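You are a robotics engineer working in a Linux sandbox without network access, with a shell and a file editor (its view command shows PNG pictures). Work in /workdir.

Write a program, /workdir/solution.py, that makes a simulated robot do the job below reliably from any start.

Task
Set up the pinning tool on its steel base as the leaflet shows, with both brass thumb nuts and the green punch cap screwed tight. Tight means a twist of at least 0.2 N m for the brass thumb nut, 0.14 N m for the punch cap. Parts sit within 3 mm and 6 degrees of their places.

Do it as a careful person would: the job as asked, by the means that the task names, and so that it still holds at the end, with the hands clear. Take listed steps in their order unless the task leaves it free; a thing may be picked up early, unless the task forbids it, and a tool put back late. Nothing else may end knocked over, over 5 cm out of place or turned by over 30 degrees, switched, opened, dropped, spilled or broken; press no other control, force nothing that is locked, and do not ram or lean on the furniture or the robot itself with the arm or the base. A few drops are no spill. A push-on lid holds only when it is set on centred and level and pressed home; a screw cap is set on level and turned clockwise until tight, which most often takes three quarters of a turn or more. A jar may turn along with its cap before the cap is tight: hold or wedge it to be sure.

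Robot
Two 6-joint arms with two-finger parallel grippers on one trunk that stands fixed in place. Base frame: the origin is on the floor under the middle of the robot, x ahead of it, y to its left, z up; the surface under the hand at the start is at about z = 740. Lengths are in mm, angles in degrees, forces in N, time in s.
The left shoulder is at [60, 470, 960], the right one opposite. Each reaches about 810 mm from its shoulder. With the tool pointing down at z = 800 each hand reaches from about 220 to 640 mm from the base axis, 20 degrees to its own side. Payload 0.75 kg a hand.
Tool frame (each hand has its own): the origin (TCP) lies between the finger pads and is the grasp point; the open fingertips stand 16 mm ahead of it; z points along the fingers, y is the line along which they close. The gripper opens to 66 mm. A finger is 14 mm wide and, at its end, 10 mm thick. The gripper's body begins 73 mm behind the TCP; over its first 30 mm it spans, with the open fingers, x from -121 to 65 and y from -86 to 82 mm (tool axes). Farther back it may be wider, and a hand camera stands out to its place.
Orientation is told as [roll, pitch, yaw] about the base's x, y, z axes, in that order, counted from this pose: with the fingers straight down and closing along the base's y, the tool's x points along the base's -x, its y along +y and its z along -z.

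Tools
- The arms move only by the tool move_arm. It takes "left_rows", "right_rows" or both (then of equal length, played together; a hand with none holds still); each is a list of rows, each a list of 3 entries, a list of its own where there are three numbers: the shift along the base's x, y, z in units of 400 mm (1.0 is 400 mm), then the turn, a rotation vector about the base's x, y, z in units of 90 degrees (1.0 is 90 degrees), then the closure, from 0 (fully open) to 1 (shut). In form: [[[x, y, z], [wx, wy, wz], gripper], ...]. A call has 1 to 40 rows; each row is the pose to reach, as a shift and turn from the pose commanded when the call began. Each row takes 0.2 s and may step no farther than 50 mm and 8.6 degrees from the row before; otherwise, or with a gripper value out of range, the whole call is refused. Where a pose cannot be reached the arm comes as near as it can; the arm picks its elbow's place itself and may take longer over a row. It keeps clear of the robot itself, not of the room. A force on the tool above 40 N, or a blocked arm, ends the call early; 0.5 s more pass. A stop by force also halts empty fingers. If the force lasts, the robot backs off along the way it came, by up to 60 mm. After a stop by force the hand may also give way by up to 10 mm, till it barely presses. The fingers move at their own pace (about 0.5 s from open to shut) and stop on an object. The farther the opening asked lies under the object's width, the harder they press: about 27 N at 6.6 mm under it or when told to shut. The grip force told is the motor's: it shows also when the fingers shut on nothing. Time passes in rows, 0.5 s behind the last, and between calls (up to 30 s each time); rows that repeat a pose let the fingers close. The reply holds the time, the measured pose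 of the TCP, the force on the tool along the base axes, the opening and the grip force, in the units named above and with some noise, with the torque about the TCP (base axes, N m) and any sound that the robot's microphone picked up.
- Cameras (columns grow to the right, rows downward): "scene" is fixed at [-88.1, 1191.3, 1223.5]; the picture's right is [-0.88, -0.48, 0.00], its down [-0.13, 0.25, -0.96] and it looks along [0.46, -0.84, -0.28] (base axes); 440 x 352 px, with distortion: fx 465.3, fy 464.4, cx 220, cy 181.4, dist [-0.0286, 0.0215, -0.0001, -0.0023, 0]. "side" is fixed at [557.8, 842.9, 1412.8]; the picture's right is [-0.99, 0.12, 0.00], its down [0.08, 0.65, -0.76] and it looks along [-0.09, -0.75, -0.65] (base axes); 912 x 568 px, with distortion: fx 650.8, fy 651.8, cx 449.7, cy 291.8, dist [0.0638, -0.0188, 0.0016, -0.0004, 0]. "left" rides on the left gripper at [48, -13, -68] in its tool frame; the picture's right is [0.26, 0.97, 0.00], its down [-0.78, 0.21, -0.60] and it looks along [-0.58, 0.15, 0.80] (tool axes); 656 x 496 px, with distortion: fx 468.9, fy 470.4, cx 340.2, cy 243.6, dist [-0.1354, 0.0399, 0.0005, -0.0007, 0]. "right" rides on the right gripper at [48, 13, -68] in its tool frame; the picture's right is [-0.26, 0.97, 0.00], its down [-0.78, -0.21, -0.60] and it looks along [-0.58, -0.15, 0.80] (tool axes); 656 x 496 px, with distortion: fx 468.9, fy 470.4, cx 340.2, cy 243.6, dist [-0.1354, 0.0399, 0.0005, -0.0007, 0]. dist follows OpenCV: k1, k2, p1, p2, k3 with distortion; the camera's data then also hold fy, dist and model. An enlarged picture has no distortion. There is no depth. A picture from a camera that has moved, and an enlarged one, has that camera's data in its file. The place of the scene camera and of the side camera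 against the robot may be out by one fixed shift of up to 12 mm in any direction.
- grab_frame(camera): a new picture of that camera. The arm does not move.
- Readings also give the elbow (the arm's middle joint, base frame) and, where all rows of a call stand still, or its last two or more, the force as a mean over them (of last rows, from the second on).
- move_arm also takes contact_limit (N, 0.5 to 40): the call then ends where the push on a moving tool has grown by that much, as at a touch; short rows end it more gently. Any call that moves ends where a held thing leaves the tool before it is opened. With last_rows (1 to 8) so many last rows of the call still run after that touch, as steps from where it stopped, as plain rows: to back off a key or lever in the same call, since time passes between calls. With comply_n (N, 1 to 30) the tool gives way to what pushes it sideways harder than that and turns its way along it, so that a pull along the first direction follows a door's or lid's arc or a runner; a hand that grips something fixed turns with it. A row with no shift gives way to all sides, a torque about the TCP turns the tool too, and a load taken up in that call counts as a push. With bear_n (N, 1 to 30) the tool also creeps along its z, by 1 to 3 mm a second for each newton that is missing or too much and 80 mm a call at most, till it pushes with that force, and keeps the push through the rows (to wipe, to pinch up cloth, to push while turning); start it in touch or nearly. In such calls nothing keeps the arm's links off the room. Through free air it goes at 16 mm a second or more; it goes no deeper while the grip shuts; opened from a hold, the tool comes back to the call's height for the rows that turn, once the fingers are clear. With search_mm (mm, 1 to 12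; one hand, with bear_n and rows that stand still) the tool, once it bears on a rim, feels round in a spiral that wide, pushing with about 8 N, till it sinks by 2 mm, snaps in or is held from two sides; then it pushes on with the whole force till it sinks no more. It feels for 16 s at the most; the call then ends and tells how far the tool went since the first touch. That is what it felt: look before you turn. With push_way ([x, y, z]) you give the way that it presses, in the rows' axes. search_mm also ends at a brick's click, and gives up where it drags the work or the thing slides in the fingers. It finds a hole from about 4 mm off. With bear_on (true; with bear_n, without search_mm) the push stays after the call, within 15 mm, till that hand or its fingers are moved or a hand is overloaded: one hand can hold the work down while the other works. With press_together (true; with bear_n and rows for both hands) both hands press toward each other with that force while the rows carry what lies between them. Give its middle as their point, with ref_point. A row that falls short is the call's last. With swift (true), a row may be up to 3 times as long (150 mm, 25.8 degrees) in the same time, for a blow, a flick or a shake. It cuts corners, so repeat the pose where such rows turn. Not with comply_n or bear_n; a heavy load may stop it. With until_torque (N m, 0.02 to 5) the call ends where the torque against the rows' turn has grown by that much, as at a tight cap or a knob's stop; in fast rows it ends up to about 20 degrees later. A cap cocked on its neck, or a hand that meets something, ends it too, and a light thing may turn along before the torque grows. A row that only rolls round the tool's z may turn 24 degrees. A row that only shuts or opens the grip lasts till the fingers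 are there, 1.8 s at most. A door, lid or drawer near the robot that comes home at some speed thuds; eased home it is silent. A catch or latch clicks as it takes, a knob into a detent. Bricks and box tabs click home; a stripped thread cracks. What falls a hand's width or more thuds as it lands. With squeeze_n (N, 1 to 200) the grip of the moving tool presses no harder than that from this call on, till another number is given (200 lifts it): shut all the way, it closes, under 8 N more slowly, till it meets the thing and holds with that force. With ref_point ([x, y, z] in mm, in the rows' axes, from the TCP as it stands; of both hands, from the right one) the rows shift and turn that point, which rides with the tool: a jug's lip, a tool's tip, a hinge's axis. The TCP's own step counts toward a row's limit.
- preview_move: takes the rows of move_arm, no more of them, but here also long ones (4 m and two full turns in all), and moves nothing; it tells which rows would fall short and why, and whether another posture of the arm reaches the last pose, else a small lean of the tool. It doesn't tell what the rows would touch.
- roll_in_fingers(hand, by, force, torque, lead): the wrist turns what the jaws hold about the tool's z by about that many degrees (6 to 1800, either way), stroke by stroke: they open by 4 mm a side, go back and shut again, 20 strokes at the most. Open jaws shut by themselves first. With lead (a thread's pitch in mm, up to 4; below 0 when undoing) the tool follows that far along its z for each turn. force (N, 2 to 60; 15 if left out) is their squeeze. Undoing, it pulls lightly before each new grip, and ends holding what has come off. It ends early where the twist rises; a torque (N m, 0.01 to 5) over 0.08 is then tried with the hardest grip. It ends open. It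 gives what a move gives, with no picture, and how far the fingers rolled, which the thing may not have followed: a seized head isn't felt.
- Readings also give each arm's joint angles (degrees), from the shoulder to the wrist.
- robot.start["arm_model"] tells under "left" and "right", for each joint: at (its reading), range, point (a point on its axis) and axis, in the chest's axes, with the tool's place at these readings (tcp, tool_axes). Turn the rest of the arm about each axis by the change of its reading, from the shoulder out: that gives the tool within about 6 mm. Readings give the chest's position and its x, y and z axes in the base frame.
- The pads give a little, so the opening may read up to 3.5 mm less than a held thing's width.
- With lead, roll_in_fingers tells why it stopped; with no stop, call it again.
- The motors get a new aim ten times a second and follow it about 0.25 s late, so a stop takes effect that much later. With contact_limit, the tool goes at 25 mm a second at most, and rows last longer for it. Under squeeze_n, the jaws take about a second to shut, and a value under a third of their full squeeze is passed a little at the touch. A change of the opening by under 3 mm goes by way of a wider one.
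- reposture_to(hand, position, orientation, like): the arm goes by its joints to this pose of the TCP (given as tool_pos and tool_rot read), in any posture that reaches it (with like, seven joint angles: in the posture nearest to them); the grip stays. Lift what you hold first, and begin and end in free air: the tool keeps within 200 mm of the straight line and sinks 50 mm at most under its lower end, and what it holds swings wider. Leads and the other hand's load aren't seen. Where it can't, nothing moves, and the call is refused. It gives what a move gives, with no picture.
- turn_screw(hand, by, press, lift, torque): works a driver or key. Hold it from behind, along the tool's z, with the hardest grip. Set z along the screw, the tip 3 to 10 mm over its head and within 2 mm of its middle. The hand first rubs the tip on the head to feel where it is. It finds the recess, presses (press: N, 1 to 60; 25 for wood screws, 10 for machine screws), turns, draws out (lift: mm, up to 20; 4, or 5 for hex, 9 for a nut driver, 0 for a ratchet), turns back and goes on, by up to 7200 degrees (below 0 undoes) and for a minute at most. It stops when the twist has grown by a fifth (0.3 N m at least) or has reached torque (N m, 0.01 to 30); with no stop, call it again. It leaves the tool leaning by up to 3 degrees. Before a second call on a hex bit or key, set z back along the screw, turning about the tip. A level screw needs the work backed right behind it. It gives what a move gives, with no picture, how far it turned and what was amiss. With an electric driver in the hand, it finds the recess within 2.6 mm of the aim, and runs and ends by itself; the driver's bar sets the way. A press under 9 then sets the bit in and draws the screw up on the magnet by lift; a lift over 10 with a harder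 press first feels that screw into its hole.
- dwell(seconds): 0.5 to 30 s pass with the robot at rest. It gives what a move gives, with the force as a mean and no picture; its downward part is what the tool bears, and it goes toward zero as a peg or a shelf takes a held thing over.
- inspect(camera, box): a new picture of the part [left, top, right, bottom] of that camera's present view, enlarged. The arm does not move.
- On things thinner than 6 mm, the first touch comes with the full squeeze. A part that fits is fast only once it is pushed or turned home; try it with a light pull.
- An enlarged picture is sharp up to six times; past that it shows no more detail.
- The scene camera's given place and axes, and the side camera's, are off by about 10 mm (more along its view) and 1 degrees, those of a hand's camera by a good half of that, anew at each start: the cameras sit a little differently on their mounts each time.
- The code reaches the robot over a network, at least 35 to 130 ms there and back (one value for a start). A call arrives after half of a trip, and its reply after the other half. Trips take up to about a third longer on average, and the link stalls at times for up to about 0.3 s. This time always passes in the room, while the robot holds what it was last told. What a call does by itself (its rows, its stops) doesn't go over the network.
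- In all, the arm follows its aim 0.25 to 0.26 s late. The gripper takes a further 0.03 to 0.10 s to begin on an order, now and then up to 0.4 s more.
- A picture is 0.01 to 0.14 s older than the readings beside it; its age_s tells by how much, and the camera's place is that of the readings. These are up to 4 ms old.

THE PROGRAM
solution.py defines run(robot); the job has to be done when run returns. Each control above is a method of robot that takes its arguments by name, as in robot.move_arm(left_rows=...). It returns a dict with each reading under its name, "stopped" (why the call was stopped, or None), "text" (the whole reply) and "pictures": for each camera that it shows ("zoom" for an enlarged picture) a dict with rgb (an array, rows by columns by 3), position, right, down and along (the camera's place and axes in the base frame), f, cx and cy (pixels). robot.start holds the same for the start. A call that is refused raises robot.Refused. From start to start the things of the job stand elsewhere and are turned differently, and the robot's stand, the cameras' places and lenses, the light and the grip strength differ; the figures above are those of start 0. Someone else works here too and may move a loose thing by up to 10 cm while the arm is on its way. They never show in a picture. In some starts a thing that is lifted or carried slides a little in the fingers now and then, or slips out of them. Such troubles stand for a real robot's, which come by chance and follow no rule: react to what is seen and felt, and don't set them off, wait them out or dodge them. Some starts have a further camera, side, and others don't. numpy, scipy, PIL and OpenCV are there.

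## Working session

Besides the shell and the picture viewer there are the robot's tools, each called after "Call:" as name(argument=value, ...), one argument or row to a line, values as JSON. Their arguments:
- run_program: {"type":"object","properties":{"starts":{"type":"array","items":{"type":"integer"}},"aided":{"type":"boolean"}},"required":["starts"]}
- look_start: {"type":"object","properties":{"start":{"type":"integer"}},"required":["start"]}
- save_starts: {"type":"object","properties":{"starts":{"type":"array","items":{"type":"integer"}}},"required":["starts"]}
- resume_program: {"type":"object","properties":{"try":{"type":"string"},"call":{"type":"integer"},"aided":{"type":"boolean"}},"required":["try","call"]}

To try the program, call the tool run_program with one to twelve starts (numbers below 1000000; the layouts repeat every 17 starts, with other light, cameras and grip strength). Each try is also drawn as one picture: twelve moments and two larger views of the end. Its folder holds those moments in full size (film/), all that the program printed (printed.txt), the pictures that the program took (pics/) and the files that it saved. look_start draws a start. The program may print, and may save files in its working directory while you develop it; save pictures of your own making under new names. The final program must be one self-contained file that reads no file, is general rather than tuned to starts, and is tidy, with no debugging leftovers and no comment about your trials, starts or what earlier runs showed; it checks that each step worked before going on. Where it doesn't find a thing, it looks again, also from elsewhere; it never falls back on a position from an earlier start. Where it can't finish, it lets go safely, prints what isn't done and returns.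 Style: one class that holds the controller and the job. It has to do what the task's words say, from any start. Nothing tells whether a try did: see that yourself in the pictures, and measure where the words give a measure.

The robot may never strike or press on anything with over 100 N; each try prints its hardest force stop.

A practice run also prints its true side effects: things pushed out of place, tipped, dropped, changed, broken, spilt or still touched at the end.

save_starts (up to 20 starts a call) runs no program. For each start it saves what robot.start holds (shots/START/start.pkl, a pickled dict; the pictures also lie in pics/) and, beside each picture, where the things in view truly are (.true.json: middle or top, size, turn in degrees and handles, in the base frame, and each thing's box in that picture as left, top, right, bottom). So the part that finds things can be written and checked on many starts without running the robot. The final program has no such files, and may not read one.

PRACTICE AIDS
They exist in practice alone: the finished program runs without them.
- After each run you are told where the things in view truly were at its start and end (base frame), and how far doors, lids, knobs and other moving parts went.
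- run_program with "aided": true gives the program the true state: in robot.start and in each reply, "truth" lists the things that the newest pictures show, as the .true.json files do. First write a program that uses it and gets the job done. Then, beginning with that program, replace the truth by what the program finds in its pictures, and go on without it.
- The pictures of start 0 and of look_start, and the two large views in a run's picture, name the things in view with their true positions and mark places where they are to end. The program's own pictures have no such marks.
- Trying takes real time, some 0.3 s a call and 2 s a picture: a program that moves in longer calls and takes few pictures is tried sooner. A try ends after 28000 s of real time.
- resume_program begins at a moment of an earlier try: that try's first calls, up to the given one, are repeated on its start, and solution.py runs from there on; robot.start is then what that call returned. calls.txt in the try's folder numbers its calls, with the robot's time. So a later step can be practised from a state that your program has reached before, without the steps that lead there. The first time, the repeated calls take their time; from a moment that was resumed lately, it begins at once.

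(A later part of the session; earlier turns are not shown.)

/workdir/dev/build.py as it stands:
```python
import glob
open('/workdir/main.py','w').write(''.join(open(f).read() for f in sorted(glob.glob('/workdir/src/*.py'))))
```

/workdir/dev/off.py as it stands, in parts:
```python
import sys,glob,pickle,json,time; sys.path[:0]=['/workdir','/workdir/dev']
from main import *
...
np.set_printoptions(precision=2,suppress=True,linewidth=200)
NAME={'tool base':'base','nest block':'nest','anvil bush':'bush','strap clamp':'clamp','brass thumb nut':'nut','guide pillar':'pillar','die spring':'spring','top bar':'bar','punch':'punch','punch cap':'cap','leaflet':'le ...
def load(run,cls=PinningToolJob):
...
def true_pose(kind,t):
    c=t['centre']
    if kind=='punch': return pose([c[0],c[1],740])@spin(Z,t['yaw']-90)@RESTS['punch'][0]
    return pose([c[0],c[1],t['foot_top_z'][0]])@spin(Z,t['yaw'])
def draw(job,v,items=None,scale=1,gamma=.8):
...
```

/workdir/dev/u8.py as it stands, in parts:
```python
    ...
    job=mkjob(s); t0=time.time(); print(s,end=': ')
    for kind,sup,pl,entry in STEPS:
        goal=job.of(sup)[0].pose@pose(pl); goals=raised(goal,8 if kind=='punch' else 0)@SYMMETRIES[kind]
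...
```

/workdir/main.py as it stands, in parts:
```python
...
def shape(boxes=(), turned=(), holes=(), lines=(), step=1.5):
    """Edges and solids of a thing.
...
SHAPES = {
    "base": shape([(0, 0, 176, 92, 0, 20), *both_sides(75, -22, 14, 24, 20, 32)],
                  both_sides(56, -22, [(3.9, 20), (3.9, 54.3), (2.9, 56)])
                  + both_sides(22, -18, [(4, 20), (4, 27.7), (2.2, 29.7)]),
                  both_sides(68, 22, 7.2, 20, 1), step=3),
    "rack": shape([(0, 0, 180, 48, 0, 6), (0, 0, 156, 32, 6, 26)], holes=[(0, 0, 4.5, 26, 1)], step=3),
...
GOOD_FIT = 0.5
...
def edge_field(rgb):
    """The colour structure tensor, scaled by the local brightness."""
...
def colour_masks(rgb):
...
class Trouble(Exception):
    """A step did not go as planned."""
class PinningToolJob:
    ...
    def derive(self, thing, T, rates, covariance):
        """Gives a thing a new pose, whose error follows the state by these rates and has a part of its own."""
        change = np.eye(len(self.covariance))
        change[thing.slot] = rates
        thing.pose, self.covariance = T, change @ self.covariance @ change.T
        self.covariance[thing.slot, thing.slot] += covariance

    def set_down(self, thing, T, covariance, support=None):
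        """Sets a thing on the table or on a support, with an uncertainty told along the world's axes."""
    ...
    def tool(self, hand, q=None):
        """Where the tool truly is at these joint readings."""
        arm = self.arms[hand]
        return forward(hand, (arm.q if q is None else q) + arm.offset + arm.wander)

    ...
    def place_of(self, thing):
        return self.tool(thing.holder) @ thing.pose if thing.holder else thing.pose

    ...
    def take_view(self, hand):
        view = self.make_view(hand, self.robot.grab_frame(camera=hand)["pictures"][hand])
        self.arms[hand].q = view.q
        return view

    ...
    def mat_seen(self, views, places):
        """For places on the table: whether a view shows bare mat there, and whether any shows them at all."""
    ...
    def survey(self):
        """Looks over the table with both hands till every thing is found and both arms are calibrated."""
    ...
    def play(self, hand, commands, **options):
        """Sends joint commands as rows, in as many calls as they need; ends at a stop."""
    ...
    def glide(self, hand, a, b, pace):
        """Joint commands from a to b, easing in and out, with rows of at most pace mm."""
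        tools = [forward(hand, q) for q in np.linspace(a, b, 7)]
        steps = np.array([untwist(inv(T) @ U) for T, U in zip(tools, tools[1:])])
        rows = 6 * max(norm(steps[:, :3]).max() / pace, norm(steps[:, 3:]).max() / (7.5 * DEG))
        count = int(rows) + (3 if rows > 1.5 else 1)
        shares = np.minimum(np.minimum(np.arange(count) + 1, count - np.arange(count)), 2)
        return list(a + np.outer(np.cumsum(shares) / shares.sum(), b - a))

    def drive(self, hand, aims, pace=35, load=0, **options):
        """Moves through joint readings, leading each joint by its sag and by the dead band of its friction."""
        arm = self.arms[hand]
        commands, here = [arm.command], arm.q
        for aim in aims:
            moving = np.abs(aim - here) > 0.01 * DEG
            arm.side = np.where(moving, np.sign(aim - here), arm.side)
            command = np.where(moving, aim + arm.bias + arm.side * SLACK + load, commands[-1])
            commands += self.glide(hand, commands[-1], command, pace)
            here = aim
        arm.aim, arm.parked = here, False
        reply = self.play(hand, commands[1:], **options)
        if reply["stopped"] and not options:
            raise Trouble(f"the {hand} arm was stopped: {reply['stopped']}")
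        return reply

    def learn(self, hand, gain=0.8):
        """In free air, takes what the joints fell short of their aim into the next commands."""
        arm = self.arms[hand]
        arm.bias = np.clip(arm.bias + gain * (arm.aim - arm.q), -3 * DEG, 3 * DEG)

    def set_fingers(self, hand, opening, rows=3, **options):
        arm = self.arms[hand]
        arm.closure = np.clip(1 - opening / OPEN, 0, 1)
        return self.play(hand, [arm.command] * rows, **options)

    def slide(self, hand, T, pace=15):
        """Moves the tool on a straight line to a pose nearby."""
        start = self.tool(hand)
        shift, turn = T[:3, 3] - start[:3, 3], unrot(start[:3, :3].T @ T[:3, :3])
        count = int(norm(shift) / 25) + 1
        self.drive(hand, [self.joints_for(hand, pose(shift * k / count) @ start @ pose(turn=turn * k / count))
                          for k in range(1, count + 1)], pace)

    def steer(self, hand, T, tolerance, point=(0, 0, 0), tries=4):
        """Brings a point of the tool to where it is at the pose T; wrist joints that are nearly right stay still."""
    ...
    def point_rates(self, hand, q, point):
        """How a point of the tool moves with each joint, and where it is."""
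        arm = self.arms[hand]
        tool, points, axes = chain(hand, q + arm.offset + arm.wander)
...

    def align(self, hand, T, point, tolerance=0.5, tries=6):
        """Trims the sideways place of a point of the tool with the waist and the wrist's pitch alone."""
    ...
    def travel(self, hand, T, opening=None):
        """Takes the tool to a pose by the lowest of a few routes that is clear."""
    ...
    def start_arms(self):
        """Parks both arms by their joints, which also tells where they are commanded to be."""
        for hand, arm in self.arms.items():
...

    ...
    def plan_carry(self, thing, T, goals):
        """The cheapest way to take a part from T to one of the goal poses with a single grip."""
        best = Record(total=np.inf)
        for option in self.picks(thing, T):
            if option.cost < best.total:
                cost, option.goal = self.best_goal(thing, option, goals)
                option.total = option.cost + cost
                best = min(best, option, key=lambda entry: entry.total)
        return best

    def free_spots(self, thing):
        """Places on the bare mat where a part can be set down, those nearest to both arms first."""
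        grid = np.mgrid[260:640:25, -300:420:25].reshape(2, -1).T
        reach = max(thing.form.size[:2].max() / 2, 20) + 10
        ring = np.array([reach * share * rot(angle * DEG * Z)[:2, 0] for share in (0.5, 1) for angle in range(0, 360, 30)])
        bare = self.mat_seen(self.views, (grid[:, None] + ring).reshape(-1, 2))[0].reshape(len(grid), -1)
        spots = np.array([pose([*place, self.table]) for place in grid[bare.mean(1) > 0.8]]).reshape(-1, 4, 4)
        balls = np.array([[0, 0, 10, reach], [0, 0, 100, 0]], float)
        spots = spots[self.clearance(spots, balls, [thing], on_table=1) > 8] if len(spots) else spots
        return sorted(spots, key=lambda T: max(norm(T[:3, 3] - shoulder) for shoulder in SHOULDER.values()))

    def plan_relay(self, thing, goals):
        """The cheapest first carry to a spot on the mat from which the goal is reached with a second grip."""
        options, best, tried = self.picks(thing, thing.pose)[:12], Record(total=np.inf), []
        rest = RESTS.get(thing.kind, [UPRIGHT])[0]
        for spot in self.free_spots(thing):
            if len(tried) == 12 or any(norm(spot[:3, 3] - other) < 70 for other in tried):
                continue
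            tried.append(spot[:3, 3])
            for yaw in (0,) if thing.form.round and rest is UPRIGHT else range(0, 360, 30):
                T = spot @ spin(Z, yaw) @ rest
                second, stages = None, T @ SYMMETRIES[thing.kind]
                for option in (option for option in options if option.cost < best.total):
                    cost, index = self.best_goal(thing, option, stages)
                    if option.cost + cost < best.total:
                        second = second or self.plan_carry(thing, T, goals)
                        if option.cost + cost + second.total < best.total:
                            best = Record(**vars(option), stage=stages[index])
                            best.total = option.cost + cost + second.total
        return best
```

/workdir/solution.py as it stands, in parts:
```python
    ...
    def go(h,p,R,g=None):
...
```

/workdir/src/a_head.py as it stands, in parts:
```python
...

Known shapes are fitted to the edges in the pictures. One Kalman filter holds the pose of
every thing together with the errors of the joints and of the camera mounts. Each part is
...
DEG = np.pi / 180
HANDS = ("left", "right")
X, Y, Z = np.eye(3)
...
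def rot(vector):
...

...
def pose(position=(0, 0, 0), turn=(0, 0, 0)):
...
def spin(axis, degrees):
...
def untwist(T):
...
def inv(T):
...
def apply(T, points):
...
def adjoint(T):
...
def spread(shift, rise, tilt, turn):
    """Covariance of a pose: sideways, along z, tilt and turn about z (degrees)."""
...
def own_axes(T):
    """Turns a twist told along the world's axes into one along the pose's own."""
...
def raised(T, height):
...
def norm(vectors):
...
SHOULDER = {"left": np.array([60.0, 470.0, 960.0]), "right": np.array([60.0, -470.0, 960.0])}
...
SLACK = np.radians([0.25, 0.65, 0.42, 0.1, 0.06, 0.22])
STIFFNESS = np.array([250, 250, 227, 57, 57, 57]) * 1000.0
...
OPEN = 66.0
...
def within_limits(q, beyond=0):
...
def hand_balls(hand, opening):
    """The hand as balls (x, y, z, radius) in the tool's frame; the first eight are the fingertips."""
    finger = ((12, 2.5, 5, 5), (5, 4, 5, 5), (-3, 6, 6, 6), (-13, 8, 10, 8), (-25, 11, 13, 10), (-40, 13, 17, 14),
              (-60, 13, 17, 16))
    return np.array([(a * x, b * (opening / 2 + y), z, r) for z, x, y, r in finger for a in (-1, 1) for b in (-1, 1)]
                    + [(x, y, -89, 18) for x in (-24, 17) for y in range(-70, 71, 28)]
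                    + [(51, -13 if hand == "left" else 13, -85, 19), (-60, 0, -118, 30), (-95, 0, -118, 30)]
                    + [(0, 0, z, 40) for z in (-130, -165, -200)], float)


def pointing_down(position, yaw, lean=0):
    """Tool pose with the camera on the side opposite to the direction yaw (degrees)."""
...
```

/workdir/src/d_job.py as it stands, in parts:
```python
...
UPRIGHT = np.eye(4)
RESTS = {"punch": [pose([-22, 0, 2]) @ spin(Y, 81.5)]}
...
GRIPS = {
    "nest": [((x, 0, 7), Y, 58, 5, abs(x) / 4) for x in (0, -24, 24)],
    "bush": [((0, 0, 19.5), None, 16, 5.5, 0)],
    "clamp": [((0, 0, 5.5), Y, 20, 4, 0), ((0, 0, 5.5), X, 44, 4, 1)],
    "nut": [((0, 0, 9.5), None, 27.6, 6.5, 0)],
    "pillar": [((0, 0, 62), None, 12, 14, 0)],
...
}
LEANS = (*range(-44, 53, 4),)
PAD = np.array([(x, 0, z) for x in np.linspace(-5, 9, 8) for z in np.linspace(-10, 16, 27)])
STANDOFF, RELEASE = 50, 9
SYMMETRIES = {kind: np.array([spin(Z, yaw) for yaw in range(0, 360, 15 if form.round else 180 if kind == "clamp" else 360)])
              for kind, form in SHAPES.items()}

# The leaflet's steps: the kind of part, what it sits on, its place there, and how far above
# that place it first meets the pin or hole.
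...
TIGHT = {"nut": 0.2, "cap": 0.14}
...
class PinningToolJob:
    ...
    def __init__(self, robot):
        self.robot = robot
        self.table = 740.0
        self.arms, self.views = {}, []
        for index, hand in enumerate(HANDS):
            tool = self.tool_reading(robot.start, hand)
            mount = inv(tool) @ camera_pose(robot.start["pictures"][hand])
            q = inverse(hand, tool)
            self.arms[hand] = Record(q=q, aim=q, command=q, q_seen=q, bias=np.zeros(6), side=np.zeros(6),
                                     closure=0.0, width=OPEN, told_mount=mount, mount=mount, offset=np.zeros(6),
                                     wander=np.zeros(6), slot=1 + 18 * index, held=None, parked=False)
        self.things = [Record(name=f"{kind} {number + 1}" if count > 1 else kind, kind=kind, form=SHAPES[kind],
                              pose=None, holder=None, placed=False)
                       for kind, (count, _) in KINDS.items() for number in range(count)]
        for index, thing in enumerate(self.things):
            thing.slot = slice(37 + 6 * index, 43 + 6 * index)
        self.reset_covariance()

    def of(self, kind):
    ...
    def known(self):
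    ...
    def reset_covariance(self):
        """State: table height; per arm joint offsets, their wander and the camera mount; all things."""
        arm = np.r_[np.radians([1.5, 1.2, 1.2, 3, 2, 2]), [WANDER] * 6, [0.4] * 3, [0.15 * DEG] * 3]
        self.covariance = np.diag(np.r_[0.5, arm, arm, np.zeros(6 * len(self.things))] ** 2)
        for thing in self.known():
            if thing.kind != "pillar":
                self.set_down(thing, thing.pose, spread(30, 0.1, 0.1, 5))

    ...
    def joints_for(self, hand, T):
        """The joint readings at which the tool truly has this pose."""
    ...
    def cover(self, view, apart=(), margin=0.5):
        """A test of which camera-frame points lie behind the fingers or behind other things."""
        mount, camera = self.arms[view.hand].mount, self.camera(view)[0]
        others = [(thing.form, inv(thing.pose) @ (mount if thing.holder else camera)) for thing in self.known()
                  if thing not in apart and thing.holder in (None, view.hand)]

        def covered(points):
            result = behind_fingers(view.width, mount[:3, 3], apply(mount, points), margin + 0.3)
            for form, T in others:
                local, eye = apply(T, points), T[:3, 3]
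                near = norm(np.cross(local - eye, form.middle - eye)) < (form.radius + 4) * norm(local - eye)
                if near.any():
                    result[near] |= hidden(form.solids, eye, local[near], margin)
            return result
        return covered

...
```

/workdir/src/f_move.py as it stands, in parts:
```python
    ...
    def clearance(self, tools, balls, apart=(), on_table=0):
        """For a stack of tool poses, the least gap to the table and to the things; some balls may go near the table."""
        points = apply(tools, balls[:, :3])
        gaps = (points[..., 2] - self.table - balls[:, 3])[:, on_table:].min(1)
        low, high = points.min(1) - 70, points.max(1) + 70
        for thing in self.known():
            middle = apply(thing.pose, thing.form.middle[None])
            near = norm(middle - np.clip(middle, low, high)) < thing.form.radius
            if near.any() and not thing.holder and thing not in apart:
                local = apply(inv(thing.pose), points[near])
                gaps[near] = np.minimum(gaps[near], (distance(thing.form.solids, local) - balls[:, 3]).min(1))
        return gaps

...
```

```bash
cd /workdir && cat > src/g_plan.py <<'E'

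    # ------------------------------------------------------------ choosing grips

    def pose_costs(self, hand, tools, opening, thing, standoff=False):
        """How ill each of an array of working poses suits an arm; infinite where it cannot be taken."""
        q, balls = self.joints_for(hand, tools), hand_balls(hand, opening)
        costs = np.full(tools.shape[:-2], np.inf)
        fits = within_limits(q) & within_limits(self.joints_for(hand, raised(tools, 30)), 3 * DEG)
        if fits.any():
            q, gaps = np.degrees(q[fits]), self.clearance(tools[fits], balls, [thing], on_table=12)
            if standoff:
                gaps = np.minimum(gaps, self.clearance(tools[fits] @ pose(-STANDOFF * Z), balls, [thing]) - 2)
            costs[fits] = ((np.maximum(58 - q[:, 2], 0) / 11) ** 2 + (np.maximum(q[:, 1] - 62, 0) / 4) ** 2
                           + (q[:, 3] / 30) ** 2 + (q[:, 5] / 120) ** 4
                           + np.where(gaps > 0.5, 12 * np.exp(-gaps / 4), np.inf))
        return costs

    def grip_poses(self, kind, T, point, axis, dip):
        """The tool poses that hold a part lying at T, in rows that differ only by its symmetry; and each row's lean."""
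        place = apply(T, np.array([point], float))[0]
        if axis is None and abs(T[2, 2]) > 0.7:
            yaws = np.arange(0, 360, 6)[None] if SHAPES[kind].round else np.arange(0, 360, 20)[:, None]
        else:
            way = np.cross(Z, T[:3, 2]) if axis is None else T[:3, :3] @ axis
            yaws = np.arctan2(-way[0], way[1]) / DEG + np.array([[0], [180]])[:2 if abs(way[2]) < 0.4 else 0]
        dip, leaning = min(dip, place[2] - self.table - 1.5), []
        for lean in LEANS:
            pads = apply(pointing_down(0 * Z, 0, lean), PAD)
            low = pads[:, 2].min()
            contact = np.average(pads, 0, np.exp(-((pads[:, 2] - low - dip) / 2.5) ** 2))
            leaning.append(pointing_down([-contact[0], 0, -low - dip], 0, lean))
        turned = np.reshape([pose(place, yaw * DEG * Z) for yaw in yaws.ravel()], (*yaws.shape, 4, 4))
        tools = turned[None] @ np.array(leaning)[:, None, None]
        return tools.reshape(-1, yaws.shape[1], 4, 4), np.repeat(LEANS, len(yaws))

    def picks(self, thing, T):
        """The ways to take a part lying at T, the cheapest first."""
        options = []
        for point, axis, width, dip, penalty in GRIPS[thing.kind]:
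            tools, leans = self.grip_poses(thing.kind, T, point, axis, dip)
            opening = min(width + 14, OPEN)
            for hand in HANDS:
                costs = self.pose_costs(hand, tools, opening, thing, standoff=True)
                options += [Record(hand=hand, grip=inv(T) @ row[own.argmin()], width=width, opening=opening,
                                   cost=own.min() + penalty + (lean / 18) ** 2)
                            for row, own, lean in zip(tools, costs, leans) if np.isfinite(own.min())]
        return sorted(options, key=lambda option: option.cost)

    def goal_costs(self, thing, option, goals):
        """The cost of putting a part, held in this way, at each of the goal poses."""
        costs = self.pose_costs(option.hand, goals @ option.grip, option.width + RELEASE, thing)
        if thing.kind in TIGHT and goals[..., 2, 3].min() > self.table + 10:
            turned = self.pose_costs(option.hand, goals @ spin(Z, -60) @ option.grip, option.width + RELEASE, thing)
            costs += 0.5 * np.minimum(turned, 20)
        return costs

    def plan_carry(self, thing, T, goals, limit=np.inf):
        """The cheapest way to take a part from T to one of the goal poses with a single grip."""
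        best = Record(total=np.inf)
        for option in self.picks(thing, T):
            if option.cost < min(best.total, limit):
                option.total, option.stage = option.cost + self.goal_costs(thing, option, goals).min(), None
                best = min(best, option, key=lambda entry: entry.total)
        return best

    def free_spots(self, thing, count=8):
        """Places on the bare mat where a part can be set down, those nearest to both arms first."""
        grid = np.mgrid[260:640:20, -300:420:20].reshape(2, -1).T
        reach = max(thing.form.size[:2].max() / 2 + 5, 40)
        ring = np.array([reach * share * rot(angle * DEG * Z)[:2, 0] for share in (0.5, 1) for angle in range(0, 360, 30)])
        bare = self.mat_seen(self.views, (grid[:, None] + ring).reshape(-1, 2))[0].reshape(len(grid), -1)
        spots = np.array([pose([*place, self.table]) for place in grid])
        free = (bare.mean(1) > 0.9) & (self.clearance(spots, np.array([[0, 0, 10, reach], [0, 0, 100, 0]]), [thing], 1) > 4)
        chosen = []
        for spot in sorted(spots[free], key=lambda T: max(norm(T[:3, 3] - shoulder) for shoulder in SHOULDER.values())):
            if all(norm(spot[:3, 3] - other[:3, 3]) > 55 for other in chosen):
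                chosen.append(spot)
        return chosen[:count]

    def plan_relay(self, thing, options, goals, limit=np.inf):
        """The cheapest first carry to a spot on the mat from which the goal is reached with a second grip."""
        best, rest, spots = Record(total=limit), RESTS.get(thing.kind, [UPRIGHT])[0], self.free_spots(thing)
        if not spots or not options:
            return Record(total=np.inf)
        yaws = (0,) if thing.form.round and rest is UPRIGHT else range(0, 360, 30)
        places = np.array([spot @ spin(Z, yaw) @ rest for spot in spots for yaw in yaws])
        stages = places[:, None] @ SYMMETRIES[thing.kind]
        options = options[:10] + options[10::4]
        costs = np.array([option.cost + self.goal_costs(thing, option, stages) for option in options])
        firsts = costs.min((0, 2))
        for index in np.argsort(firsts)[:48]:
            if firsts[index] < best.total:
                total = firsts[index] + self.plan_carry(thing, places[index], goals, best.total - firsts[index]).total
                if total < best.total:
                    which, turn = np.unravel_index(costs[:, index].argmin(), costs[:, index].shape)
                    best = Record(**{**vars(options[which]), "total": total, "stage": stages[index, turn]})
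        return best if best.total < limit else Record(total=np.inf)

    def plan(self, thing, goals):
        """The way to get a part to its goal: with one grip, or by way of the mat where that is clearly easier."""
        direct = self.plan_carry(thing, thing.pose, goals)
        if direct.total < 15:
            return direct
        relay = self.plan_relay(thing, self.picks(thing, thing.pose), goals, direct.total - 7)
        return min(direct, relay, key=lambda entry: entry.total)

    def plan_early_move(self, thing):
        """A carry to the mat for a part that the half-built tool would wall in, or None."""
        now, frames, last = self.picks(thing, thing.pose), {"base": self.of("base")[0].pose}, None
        for step in STEPS:
            if last and step.kind != thing.kind:
                break
            frames[step.kind] = frames[step.support] @ pose(step.place)
            last = frames[step.kind] if step.kind == thing.kind else None
            if last is None:
                self.planned.append(Record(form=SHAPES[step.kind], pose=frames[step.kind], holder=None))
            last = last is not None and step
        later, plan = self.picks(thing, thing.pose), None
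        if now and (not later or later[0].cost > now[0].cost + 7):
            plan = self.plan_relay(thing, now, raised(frames[thing.kind], last.drop) @ SYMMETRIES[thing.kind])
        self.planned = []
        return plan if plan and np.isfinite(plan.total) else None
E
python3 - <<'E'
s=open('src/g_plan.py').read()
a=s.index('    def plan_early_move')
s=s[:a]+'''    def plan_early_move(self, thing):
        """A carry to the mat for a part that the half-built tool would wall in, or None."""
        now, frames = self.picks(thing, thing.pose), {"base": self.of("base")[0].pose}
        for step in STEPS:
            frames[step.kind] = frames[step.support] @ pose(step.place)
            if step.kind == thing.kind:
                break
            self.planned.append(Record(form=SHAPES[step.kind], pose=frames[step.kind], holder=None))
        later, plan = self.picks(thing, thing.pose), None
        if now and (not later or later[0].cost > now[0].cost + 7):
            plan = self.plan_relay(thing, now, raised(frames[step.kind], step.drop) @ SYMMETRIES[step.kind])
        self.planned = []
        return plan if plan and np.isfinite(plan.total) else None
'''
open('src/g_plan.py','w').write(s)
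s=open('src/f_move.py').read()
s=s.replace("        for thing in self.known():\n            middle","        for thing in self.known() + self.planned:\n            middle").replace("thing not in apart:\n                local","all(thing is not other for other in apart):\n                local")
open('src/f_move.py','w').write(s)
s=open('src/d_job.py').read()
s=s.replace("self.arms, self.views = {}, []","self.arms, self.views, self.planned = {}, [], []")
a=s.index("# The leaflet's steps"); b=s.index("TIGHT =")
s=s[:a]+'''# The leaflet's steps: the kind of part, what it sits on and its place there, how far above that
# place it first meets its pin or hole, and how far above it the part may be let go.
STEPS = [Record(kind=kind, support=support, place=(x, y, z), entry=entry, drop=drop)
         for kind, support, xs, y, z, entry, drop in (
             ("nest", "base", [0], -3, 20, 9.7, 0), ("bush", "nest", [0], 17, 0, 12, 0),
             ("clamp", "base", [-56, 56], -22, 32, 24, 0), ("nut", "base", [-56, 56], -22, 41, 15, 0),
             ("pillar", "base", [-68, 68], 22, 6, 14, 0), ("spring", "base", [-68, 68], 22, 20, 71, 0),
             ("bar", "base", [0], 22, 60, 31, 0), ("punch", "bar", [0], -8, -10, 34, 7), ("cap", "bar", [0], -8, 14, 20, 0))
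         for x in xs]
'''+s[b:]
s=s.replace("LEANS = (*range(-44, 53, 4),)","LEANS = np.arange(-44, 53, 4)")
s=s.replace("if thing not in apart and thing.holder in (None, view.hand)]","if all(thing is not other for other in apart) and thing.holder in (None, view.hand)]")
open('src/d_job.py','w').write(s)
s=open('src/a_head.py').read()
s=s.replace("finger = ((12, 2.5, 5, 5), (5,","finger = ((10, 2.5, 5, 5), (4,").replace("the first eight are the fingertips","the first twelve are the fingertips")
open('src/a_head.py','w').write(s)
s=open('dev/u8.py').read()
a=s.index("    for kind,sup,pl,entry")
s=s[:a]+'''    d=lambda p:f"{p.hand[0]}{np.degrees(np.arccos(-(t.pose@p.grip)[2,2])):.0f}:{p.total:.0f}{'' if p.stage is None else '>'+str(p.stage[:2,3].astype(int))}" if p.total<1e9 else 'X'
    for t in job.things[3:]:
        p=job.plan_early_move(t)
        if p: print('EARLY',t.name,d(p),end='; '); t.pose=p.stage
    for st in STEPS:
        kind=st.kind; goal=job.of(st.support)[0].pose@pose(st.place); goals=raised(goal,st.drop)@SYMMETRIES[kind]
        th=[t for t in job.of(kind) if not t.placed]; P=[job.plan_carry(t,t.pose,goals) for t in th]; t=th[np.argmin([p.total for p in P])]
        p=job.plan(t,goals); print(kind,d(p),end='')
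        if p.total<1e9 and p.stage is not None: t.pose=p.stage; p=job.plan(t,goals); print(' '+d(p),end='')
        print(end='; '); t.pose=goal; t.placed=True
    print(round(time.time()-t0))
'''
open('dev/u8.py','w').write(s)
E
python3 dev/build.py; export OMP_NUM_THREADS=1 OPENBLAS_NUM_THREADS=1; (python3 dev/u8.py 0 1 2 3 4 5 6 7 8 > /tmp/a.txt 2>&1 & python3 dev/u8.py 9 10 11 12 13 14 15 16 > /tmp/b.txt 2>&1; wait; cat /tmp/a.txt /tmp/b.txt)
```

```text
0: EARLY punch l36:36>[591 199]; nest r0:8>[440 -80] l28:8; bush l12:5; clamp l12:3; clamp r32:13; nut l8:3; nut l28:13; pillar l8:0; pillar l16:1; spring l0:1; spring l28:4; bar r44:20; punch l4:25; cap l8:4; 31
1: nest l20:12; bush l4:7; clamp l4:2; clamp r4:2>[380   0] l8:2; nut l8:3; nut l24:5; pillar l0:0; pillar l8:0; spring l0:1; spring l8:1; bar r20:6>[420 -40] l16:1; punch l12:8>[402  60] r28:6; cap l8:4; 41
2: EARLY cap r20:5>[ 420 -140]; nest r12:7; bush l16:5; clamp r20:4; clamp r4:2; nut l8:3; nut l32:10; pillar l4:0; pillar l28:3; spring l0:1; spring l28:7; bar r16:3; punch r20:9; cap r16:4; 22
3: nest r0:5>[280 -80] l12:5; bush l12:5; clamp l4:2; clamp r24:9; nut l8:3; nut l8:3; pillar l8:0; pillar l0:0; spring l8:1; spring l0:1; bar r0:1>[320 -60] l8:0; punch l16:8; cap l12:4; 49
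4: nest r8:6; bush l12:5; clamp r20:5; clamp r20:6; nut l8:3; nut l8:3; pillar l16:1; pillar l0:0; spring l16:2; spring l4:2; bar l8:9; punch l24:7; cap l36:10; 19
5: nest r40:14; bush l12:5; clamp l4:2; clamp r4:2; nut l8:3; nut l12:3; pillar l0:0; pillar l20:1; spring l0:1; spring l20:2; bar r24:2; punch l16:9; cap l12:4; 26
6: nest l12:7; bush l12:5; clamp l4:2; clamp r28:7; nut l8:3; nut l8:3; pillar l0:0; pillar l0:0; spring l4:1; spring l0:1; bar l28:6; punch l8:6; cap l8:4; 34
7: EARLY cap l36:14>[420 -20]; nest r8:14>[480 -60] l28:11; bush l16:5; clamp l20:6; clamp r32:8; nut l12:3; nut r44:15; pillar l8:0; pillar l28:3; spring l8:2; spring l24:4; bar r8:13>[ 460 -120] l40:13; punch l40:13; cap l16:4; 47
8: nest l20:13; bush l12:5; clamp l16:4; clamp r20:8; nut l8:3; nut l8:2; pillar l0:0; pillar l0:0; spring l0:1; spring l0:1; bar r0:1>[360 -60] l12:1; punch l8:8; cap l8:4; 47
9: nest l20:9; bush l12:5; clamp l4:2; clamp r32:7; nut l8:3; nut l12:3; pillar l0:0; pillar l8:0; spring l0:1; spring l8:1; bar r20:6>[420 -60] l20:2; punch l20:7; cap l8:4; 42
10: nest r20:7; bush l12:5; clamp r36:9; clamp r8:2; nut l8:3; nut l12:3; pillar l0:0; pillar l8:0; spring l0:1; spring l0:1; bar r24:9>[ 420 -140] r24:3; punch l24:7; cap l8:4; 38
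11: nest r0:6>[ 340 -100] l20:6; bush l12:5; clamp l8:2; clamp r24:4; nut l8:3; nut r36:9; pillar l0:0; pillar l0:0; spring l0:1; spring l0:1; bar r0:1>[360 -40] l8:1; punch l16:7; cap l8:4; 43
12: nest l8:5; bush l12:5; clamp r0:2>[320   0] l4:2; clamp r12:3>[320  60] l8:2; nut l8:3; nut l28:8; pillar l0:0; pillar l0:0; spring l0:1; spring l0:1; bar r28:4>[360  60] l0:0; punch l8:5; cap l4:4; 42
13: nest r12:6; bush r28:6; clamp r24:5; clamp r20:9; nut l8:3; nut r8:3; pillar l0:0; pillar l20:1; spring l0:1; spring l24:4; bar r16:3; punch l12:9; cap l8:4; 32
14: nest l40:25; bush l24:5; clamp r12:3; clamp r4:2; nut l20:4; nut r24:6; pillar l12:1; pillar l36:5; spring l12:2; spring r20:4; bar r8:1; punch l24:8; cap l24:6; 24
15: nest r12:8; bush l12:5; clamp r8:2; clamp l24:5; nut l8:3; nut l8:3; pillar l0:0; pillar l4:0; spring l0:1; spring l8:1; bar r8:0; punch l32:15>[429 -40] r20:9; cap l8:4; 37
16: nest r12:7; bush l12:5; clamp l4:2; clamp r8:2; nut l8:3; nut l12:3; pillar l0:0; pillar l16:1; spring l0:1; spring l16:2; bar l4:4; punch l0:11; cap l8:4; 26
```

```bash
cd /workdir
cat > src/h_work.py <<'E'

    # ------------------------------------------------------------ taking and setting down

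    def look(self, hand, thing, doubt):
        """Takes a picture and refines the estimate; tells whether the thing is where it is thought to be."""
        fits = self.absorb(self.take_view(hand), {thing.name: [doubt]})
        self.log("look", {name: round(result.score, 2) for name, result in fits.items() if result})
        return fits[thing.name] is not None and fits[thing.name].score > GOOD_FIT

    def look_at_loose(self, hand, thing):
        own = own_axes(thing.pose)
        return self.look(hand, thing, own @ spread(4, 0.1, 0.3, 6) @ own.T)

    def look_at_held(self, thing):
        return self.look(thing.holder, thing, self.in_fingers(thing, [2.5, 0.1, 2.5], [1, 6, 1]))

    @staticmethod
    def in_fingers(thing, shifts, turns):
        """Covariance of a held part's pose for shifts and turns (degrees) along the tool's axes, about the pads."""
        own = adjoint(inv(thing.pose) @ pose(9 * Z))
        return own @ np.diag(np.r_[shifts, np.radians(turns)] ** 2) @ own.T

    def take_hold(self, hand, thing, option):
        """Makes the part ride with the tool; the shut fingers have centred and squared it."""
        held = inv(self.tool(hand)) @ thing.pose
        point, across = apply(held, option.point[None])[0], held[:3, :3] @ option.grip[:3, 1]
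        if option.axis is None:
            across = Y - held[:3, 2] * held[1, 2]
        held = pose(point * [1, 0, 1], np.cross(across / norm(across), Y)) @ pose(-point) @ held
        thing.pose, thing.holder, self.arms[hand].held = held, hand, thing
        self.derive(thing, held, 0, self.in_fingers(thing, [0.7, 0.25, 0.6], [0.7, 1.2, 0.7]))

    def fetch(self, thing, option):
        """Looks at a part from near by, grips it and lifts it."""
        hand, arm = option.hand, self.arms[option.hand]
        self.travel(hand, thing.pose @ option.grip @ pose(-STANDOFF * Z), option.opening)
        for back in (16, 0):
            if not self.look_at_loose(hand, thing):
                raise Trouble(f"the {thing.name} is not where it was")
            T = thing.pose @ option.grip @ pose(-back * Z)
            self.slide(hand, T)
            self.learn(hand)
            self.steer(hand, T, 2.0 if back else 1.2, point=10 * Z)
        self.set_fingers(hand, 0, rows=5)
        self.log("gripped", thing.name, arm.width, option.width)
        if not -4.5 < arm.width - option.width < 2:
            self.let_go(hand, option.opening)
            raise Trouble(f"the fingers did not close on the {thing.name}")
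        self.take_hold(hand, thing, option)
        self.slide(hand, raised(self.tool(hand), 34 if thing.kind == "pillar" else 24), pace=10)
        self.learn(hand)

    def let_go(self, hand, opening, support=None):
        """Opens the fingers and lifts the hand clear; what it held stays on its support."""
        arm = self.arms[hand]
        if arm.held:
            thing, T = arm.held, self.place_of(arm.held)
            thing.holder = arm.held = None
            self.set_down(thing, T, spread(0.7, 0.7, 1, 1), support)
        self.set_fingers(hand, opening)
        self.slide(hand, raised(self.tool(hand), 30))
        self.learn(hand)

    def push_load(self, hand, force):
        """What to add to the joint commands for the tool to bear down with this force."""
        return -force * self.point_rates(hand, self.arms[hand].q, 0 * Z)[0][2] / STIFFNESS

    def lower(self, thing, height, force, stride):
        """Feeds a held part straight down to a height, pushing harder where it sticks; gives what is left to go."""
        hand, push = thing.holder, 0
        arm, line = self.arms[hand], self.tool(hand)
        left = self.place_of(thing)[2, 3] - height
        while left > 0.8 and push <= force:
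            step = min(left, stride)
            line[2, 3] = self.tool(hand)[2, 3] - step
            aim = self.joints_for(hand, line)
            aim[[0, 3, 5]] = np.where(np.abs(aim - arm.q) < 0.4 * DEG, arm.q, aim)[[0, 3, 5]]
            reply = self.drive(hand, [aim], 4 + push, self.push_load(hand, push))
            before, left = left, self.place_of(thing)[2, 3] - height
            self.log("  lower", push, left, self.place_of(thing)[:2, 3], reply[hand + "_ft_force"])
            push += 3 * (before - left < 0.35 * step)
        return left

    def bear(self, hand, force):
        """Stays where the tool is and bears down with this force."""
        arm = self.arms[hand]
        command = arm.q + arm.bias + arm.side * SLACK * (force > 0) + self.push_load(hand, force)
        return self.play(hand, self.glide(hand, arm.command, command, 6))

    def hover(self, thing, goal, height):
        """The tool's pose that holds the part at this height over a goal pose."""
        return raised(goal, height) @ inv(thing.pose)

    def stage(self, thing, option):
        """Sets the held part down on the mat."""
        hand = thing.holder
        self.travel(hand, self.hover(thing, option.stage, 25))
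        if not self.look_at_held(thing):
            raise Trouble(f"the {thing.name} is not seen in the fingers")
        self.steer(hand, self.hover(thing, option.stage, 12), 3)
        self.lower(thing, option.stage[2, 3] - 2, 0, 6)
        self.bear(hand, 0)
        place = self.place_of(thing)[:3, 3] - option.stage[:3, 3]
        self.let_go(hand, option.opening)
        self.set_down(thing, pose(place * [1, 1, 0]) @ option.stage, spread(1, 0.1, 0.1, 2))

    # ------------------------------------------------------------ fitting

    def seat_of(self, step):
        """Where a step's part is to go; springs and bar are aimed at the tops of the pillars as they stand."""
        T = self.of(step.support)[0].pose @ pose(step.place)
        if step.kind in ("spring", "bar"):
            tops = sorted((apply(pillar.pose, 85 * Z[None])[0] for pillar in self.of("pillar")),
                          key=lambda top: (top - T[:3, 3]) @ T[:3, 0])
            if step.kind == "spring":
                T[:2, 3] = tops[int(step.place[0] > 0)][:2]
            else:
                way = tops[1] - tops[0]
                T = pose([*np.mean(tops, 0)[:2], T[2, 3]], np.arctan2(way[1], way[0]) * Z)
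        return T

    def engage(self, thing, step, option):
        """Brings the held part over its pin or hole and feels it in; gives how it is turned about its axis."""
        hand, option.grip = thing.holder, inv(thing.pose)
        turns = SYMMETRIES[step.kind]
        turn = turns[self.goal_costs(thing, option, raised(self.seat_of(step), step.drop) @ turns).argmin()]
        self.travel(hand, self.hover(thing, self.seat_of(step) @ turn, step.entry + 24))
        for attempt in range(5):
            if not self.look_at_held(thing):
                raise Trouble(f"the {thing.name} is not seen in the fingers")
            for height, tolerance in ((step.entry + 13, 2.5), (step.entry + 4, 2.5)):
                self.slide(hand, self.hover(thing, self.seat_of(step) @ turn, height), pace=8)
                self.learn(hand)
                self.steer(hand, self.hover(thing, self.seat_of(step) @ turn, height), tolerance, thing.pose[:3, 3], 2)
            self.look_at_held(thing)
            self.align(hand, self.hover(thing, self.seat_of(step) @ turn, step.entry + 4), thing.pose[:3, 3])
            self.log("seat", self.seat_of(step)[:3, 3], "part", self.place_of(thing)[:3, 3])
            left = self.lower(thing, self.seat_of(step)[2, 3] + step.entry - 6, 6, 5)
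            if left < 3 or step.kind in TIGHT:
                return turn
            self.slide(hand, raised(self.tool(hand), 20))
            self.learn(hand)
        raise Trouble(f"the {thing.name} does not go in")

    def insert(self, thing, step, option):
        hand, support = thing.holder, self.of(step.support)[0]
        self.engage(thing, step, option)
        if step.kind in TIGHT:
            self.screw(thing, step, option)
        else:
            left = self.lower(thing, self.seat_of(step)[2, 3] + (step.drop or -3), 9, 12)
            self.log("seated", thing.name, left, (inv(support.pose) @ self.place_of(thing))[:3, 3])
        self.bear(hand, 0)
        turn = inv(support.pose) @ self.place_of(thing)
        self.let_go(hand, option.width + RELEASE, support)
        yaw = np.arctan2(turn[1, 0], turn[0, 0]) / DEG
        self.set_down(thing, support.pose @ pose(step.place) @ spin(Z, yaw), spread(0.4, 0.5, 0.7, 2), support)
        seen = self.look(hand, thing, spread(0.5, 6, 2, 4))
        self.log("placed", thing.name, seen, untwist(inv(support.pose) @ thing.pose) * [1, 1, 1, 57, 57, 57])
        thing.placed = True

    def screw(self, thing, step, option):
        hand = thing.holder
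        arm = self.arms[hand]
        for stroke in range(4):
            axis = self.place_of(thing)[:3, 3]
            start = self.tool(hand)
            aims = [self.joints_for(hand, pose(axis) @ spin(Z, -angle) @ pose(-axis) @ start) for angle in (10, 20, 30)]
            reply = self.drive(hand, aims, 10, self.push_load(hand, 3), until_torque=0.3)
            self.log("stroke", (inv(self.of(step.support)[0].pose) @ self.place_of(thing))[:3, 3], reply[hand + "_wrist_torque"])

    def do_step(self, step):
        goals = raised(self.seat_of(step), step.drop) @ SYMMETRIES[step.kind]
        loose = [thing for thing in self.of(step.kind) if not thing.placed and thing.pose is not None]
        if not loose:
            raise Trouble(f"the {step.kind} is not found")
        thing = min(loose, key=lambda thing: self.plan_carry(thing, thing.pose, goals).total)
        while not thing.placed:
            option = self.plan(thing, goals)
            if not np.isfinite(option.total):
                raise Trouble(f"the {thing.name} is out of reach")
            self.log("plan", thing.name, option.hand, option.total, option.stage is not None, np.degrees(self.joints_for(option.hand, thing.pose @ option.grip)))
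            self.fetch(thing, option)
            if option.stage is None:
                self.insert(thing, step, option)
            else:
                self.stage(thing, option)

    def move_early(self):
        for thing in self.known():
            option = self.plan_early_move(thing) if thing.kind in GRIPS else None
            if option:
                self.fetch(thing, option)
                self.stage(thing, option)
E
python3 - <<'E'
s=open('src/g_plan.py').read()
s=s.replace("width=width, opening=opening,\n                                   cost=","width=width, opening=opening,\n                                   point=np.array(point, float), axis=axis, cost=")
open('src/g_plan.py','w').write(s)
s=open('src/f_move.py').read()
s=s.replace('''            commands += self.glide(hand, commands[-1], command, pace)''','''            commands += self.glide(hand, commands[-1], command, pace)''')
s=s.replace('''        """Joint commands from a to b, easing in and out, with rows of at most pace mm."""
''','''        """Joint commands from a to b, easing in and out, with rows of at most pace mm."""
        b = np.clip(b, -JOINT_STOP, JOINT_STOP)
''')
open('src/f_move.py','w').write(s)
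s=open('src/a_head.py').read()
s=s.replace("SLACK =","JOINT_STOP = np.radians([174, 69.9, 177, 174, 125.5, 174.5])\nSLACK =")
open('src/a_head.py','w').write(s)
E
python3 dev/build.py
cat > dev/harness.py <<'E'
import sys,pickle,time,traceback,os
os.environ.setdefault('OMP_NUM_THREADS','1')
sys.path[:0]=['/workdir','/workdir/dev']
from main import *
import main
cv2.setNumThreads(1)
np.set_printoptions(precision=2,suppress=True,linewidth=220)
NAME={'tool base':'base','nest block':'nest','anvil bush':'bush','strap clamp':'clamp','brass thumb nut':'nut','guide pillar':'pillar','die spring':'spring','top bar':'bar','punch':'punch','punch cap':'cap','leaflet':'leaflet'}
class Rec:
    def __init__(s,robot,n=0): s._r=robot; s.start=robot.start; s.Refused=robot.Refused; s.n=n; s.L=[]; s.f=open('log.txt','w',buffering=1); s.truth=[]; s.t=0
    def __getattr__(s,name):
        def call(**kw):
            rep=getattr(s._r,name)(**kw); s.n+=1; s.t=rep.get('t',s.t)
            d={k:v for k,v in rep.items() if k!='pictures'}; d['pics']={c:{k:v for k,v in p.items() if k!='rgb'} for c,p in rep.get('pictures',{}).items()}
            d.update(name=name,n=s.n,kw=kw); s.L.append(d)
            if rep.get('truth'): s.truth=rep['truth']
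            txt=rep.get('text','')
            extra=[l for l in txt.split('\n') if l and not l.startswith(('t:','left_','right_','chest','truth'))]
            if name!='grab_frame' and extra: s.f.write(f'{s.n} TEXT {extra}\n')
            return rep
        return call
def fmt(w):
    if isinstance(w,(float,np.floating)): return f'{w:.2f}'
    return str(w).replace('np.float64','').replace('\n',' ')
def snapshot(job): return pickle.dumps((job.arms,job.things,job.table,job.covariance))
class Dev(PinningToolJob):
    def log(s,*w): s.robot.f.write(f'{s.robot.n} '+' '.join(fmt(x) for x in w)+'\n')
    def absorb(s,view,doubts=None):
        r=super().absorb(view,doubts)
        if doubts is not None: s.robot.L[-1]['state']=snapshot(s); s.robot.L[-1]['view']={k:v for k,v in vars(view).items() if k not in('rgb','field','colours')}
        return r
    def truth(s,kinds=None):
        s.log('TRUTH',[(NAME[t['name']],t['centre'],t['yaw'],t['tilt'],t['foot_top_z']) for t in s.robot.truth if t['name'] in NAME and (not kinds or NAME[t['name']] in kinds)])
    def checkpoint(s,tag):
        s.log('CHECKPOINT',tag,'t',s.robot.t,'cpu',time.process_time())
        d={k:v for k,v in vars(s).items() if k not in('robot','views')}
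        if s.views and not os.path.exists('views.pkl'): pickle.dump([Record(**{**vars(v),'field':None,'colours':None}) for v in s.views],open('views.pkl','wb'))
        pickle.dump(d,open(f'ck_{s.robot.n}.pkl','wb')); pickle.dump(s.robot.L,open('log.pkl','wb'))
    @classmethod
    def resume(cls,robot,run,n):
        s=cls.__new__(cls); vars(s).update(pickle.load(open(f'/workdir/runs/{run}/ck_{n}.pkl','rb'))); s.robot=Rec(robot,n)
        s.views=pickle.load(open(f'/workdir/runs/{run}/views.pkl','rb'))
        for v in s.views: v.field,v.colours=edge_field(v.rgb),colour_masks(v.rgb)
        for t in s.things: t.form=SHAPES[t.kind]
        return s
def guarded(job,f):
    try: f()
    except Exception: tb=traceback.format_exc(); job.log(tb); print(tb[-600:])
    job.checkpoint('end')
E
cat > solution.py <<'E'
import sys; sys.path.insert(0,'/workdir/dev')
from harness import *
def run(robot):
    job=Dev(Rec(robot))
    def f():
        job.start_arms(); job.log('parked',[np.degrees(a.q-a.command) for a in job.arms.values()])
        job.survey(); job.checkpoint('survey')
        for i,step in enumerate(STEPS[:5]):
            job.do_step(step); job.truth([step.kind,'base']); job.checkpoint(i)
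    guarded(job,f)
E
```

```text
(no output)
```

Call:
run_program(
  starts=[9,6],
  aided=true,
)

```text
start 9: the program ran to its end; ended at 30 s after 18 calls; force stops 0; side effects: none; picture: runs/010_start9/film.png
truly, at the start (base frame, mm): tool base middle [450.0, 126.0, 768.0], turned -86.0 degrees; nest block middle [398.0, -57.0, 746.0], turned 90.0 degrees; anvil bush middle [347.0, 191.0, 752.0], turned 128.0 degrees; strap clamp middle [384.0, -242.0, 744.0], turned 8.0 degrees; guide pillar middle [576.0, 368.0, 788.0], turned -90.0 degrees; die spring middle [461.0, 295.0, 760.0], turned -178.0 degrees; strap clamp middle [362.0, 40.0, 744.0], turned -88.0 degrees; guide pillar middle [576.0, 252.0, 788.0], turned -90.0 degrees; die spring middle [417.0, 279.0, 760.0], turned 107.0 degrees; top bar middle [550.0, -72.0, 752.0], turned -179.0 degrees; punch middle [533.0, 428.0, 746.0], turned -92.0 degrees; brass thumb nut middle [561.0, 127.0, 747.0], turned -102.0 degrees; brass thumb nut middle [422.0, 339.0, 747.0], turned -85.0 degrees; punch cap middle [325.0, -28.0, 757.0], turned 126.0 degrees; yellow plug middle [355.0, -309.0, 746.0], turned 0.0 degrees; blue plug middle [390.0, -321.0, 746.0], turned 0.0 degrees
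truly, at the end (base frame, mm): tool base middle [450.0, 126.0, 768.0], turned -86.0 degrees; nest block middle [398.0, -57.0, 746.0], turned 90.0 degrees; anvil bush middle [347.0, 191.0, 752.0], turned 128.0 degrees; strap clamp middle [384.0, -242.0, 744.0], turned 8.0 degrees; guide pillar middle [576.0, 368.0, 788.0], turned -90.0 degrees; die spring middle [461.0, 295.0, 760.0], turned -178.0 degrees; strap clamp middle [362.0, 40.0, 744.0], turned -88.0 degrees; guide pillar middle [576.0, 252.0, 788.0], turned -90.0 degrees; die spring middle [417.0, 279.0, 760.0], turned 107.0 degrees; top bar middle [550.0, -72.0, 752.0], turned -179.0 degrees; punch middle [533.0, 428.0, 746.0], turned -92.0 degrees; brass thumb nut middle [561.0, 127.0, 747.0], turned -102.0 degrees; brass thumb nut middle [422.0, 339.0, 747.0], turned -85.0 degrees; punch cap middle [325.0, -28.0, 757.0], turned 126.0 degrees; blue plug middle [390.0, -321.0, 746.0], turned 0.0 degrees; yellow plug middle [355.0, -309.0, 746.0], turned 0.0 degrees
~~~~~~~~~~^^^^^^^^^^^
  File "/workdir/main.py", line 855, in find_landmark
    for found in self.candidates(self.of(kind)[0], [view], edges, 2):
                 ~~~~~~~~~~~~~~~^^^^^^^^^^^^^^^^^^^^^^^^^^^^^^^^^^^^
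  File "/workdir/main.py", line 812, in candidates
    return [self.judge(thing, pose(self.table * Z) @ T, views)
            ~~~~~~~~~~^^^^^^^^^^^^^^^^^^^^^^^^^^^^^^^^^^^^^^^^
  File "/workdir/main.py", line 797, in judge
    colours.append(self.colour_share(view, thing.kind, result))
                   ^^^^^^^^^^^^^^^^^
AttributeError: 'Dev' object has no attribute 'colour_share'

start 6: the program ran to its end; ended at 30 s after 18 calls; force stops 0; side effects: none; picture: runs/010_start6/film.png
truly, at the start (base frame, mm): tool base middle [383.0, 181.0, 768.0], turned -92.0 degrees; nest block middle [415.0, 9.0, 746.0], turned 71.0 degrees; anvil bush middle [266.0, 223.0, 752.0], turned 118.0 degrees; strap clamp middle [526.0, -175.0, 744.0], turned -92.0 degrees; guide pillar middle [526.0, 418.0, 788.0], turned -90.0 degrees; die spring middle [344.0, 333.0, 760.0], turned -2.0 degrees; strap clamp middle [338.0, 36.0, 744.0], turned 92.0 degrees; guide pillar middle [526.0, 302.0, 788.0], turned -90.0 degrees; die spring middle [536.0, 486.0, 760.0], turned -131.0 degrees; top bar middle [515.0, -5.0, 752.0], turned 102.0 degrees; punch middle [314.0, 412.0, 746.0], turned 145.0 degrees; brass thumb nut middle [428.0, 463.0, 747.0], turned 132.0 degrees; brass thumb nut middle [399.0, 342.0, 747.0], turned 145.0 degrees; punch cap middle [460.0, 347.0, 757.0], turned 21.0 degrees; yellow plug middle [305.0, -259.0, 746.0], turned 0.0 degrees; white plug middle [412.0, -259.0, 746.0], turned -180.0 degrees
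truly, at the end (base frame, mm): tool base middle [383.0, 181.0, 768.0], turned -92.0 degrees; nest block middle [415.0, 9.0, 746.0], turned 71.0 degrees; anvil bush middle [266.0, 223.0, 752.0], turned 118.0 degrees; strap clamp middle [526.0, -175.0, 744.0], turned -92.0 degrees; guide pillar middle [526.0, 418.0, 788.0], turned -90.0 degrees; die spring middle [344.0, 333.0, 760.0], turned -2.0 degrees; strap clamp middle [338.0, 36.0, 744.0], turned 92.0 degrees; guide pillar middle [526.0, 302.0, 788.0], turned -90.0 degrees; die spring middle [536.0, 486.0, 760.0], turned -131.0 degrees; top bar middle [515.0, -5.0, 752.0], turned 102.0 degrees; punch middle [314.0, 412.0, 746.0], turned 145.0 degrees; brass thumb nut middle [428.0, 463.0, 747.0], turned 132.0 degrees; brass thumb nut middle [399.0, 342.0, 747.0], turned 145.0 degrees; punch cap middle [460.0, 347.0, 757.0], turned 21.0 degrees; leaflet middle [683.0, 157.0, 873.0], turned -93.0 degrees; red plug middle [375.0, -283.0, 746.0], turned 0.0 degrees
~~~~~~~~~~^^^^^^^^^^^
  File "/workdir/main.py", line 855, in find_landmark
    for found in self.candidates(self.of(kind)[0], [view], edges, 2):
                 ~~~~~~~~~~~~~~~^^^^^^^^^^^^^^^^^^^^^^^^^^^^^^^^^^^^
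  File "/workdir/main.py", line 812, in candidates
    return [self.judge(thing, pose(self.table * Z) @ T, views)
            ~~~~~~~~~~^^^^^^^^^^^^^^^^^^^^^^^^^^^^^^^^^^^^^^^^
  File "/workdir/main.py", line 797, in judge
    colours.append(self.colour_share(view, thing.kind, result))
                   ^^^^^^^^^^^^^^^^^
AttributeError: 'Dev' object has no attribute 'colour_share'
```

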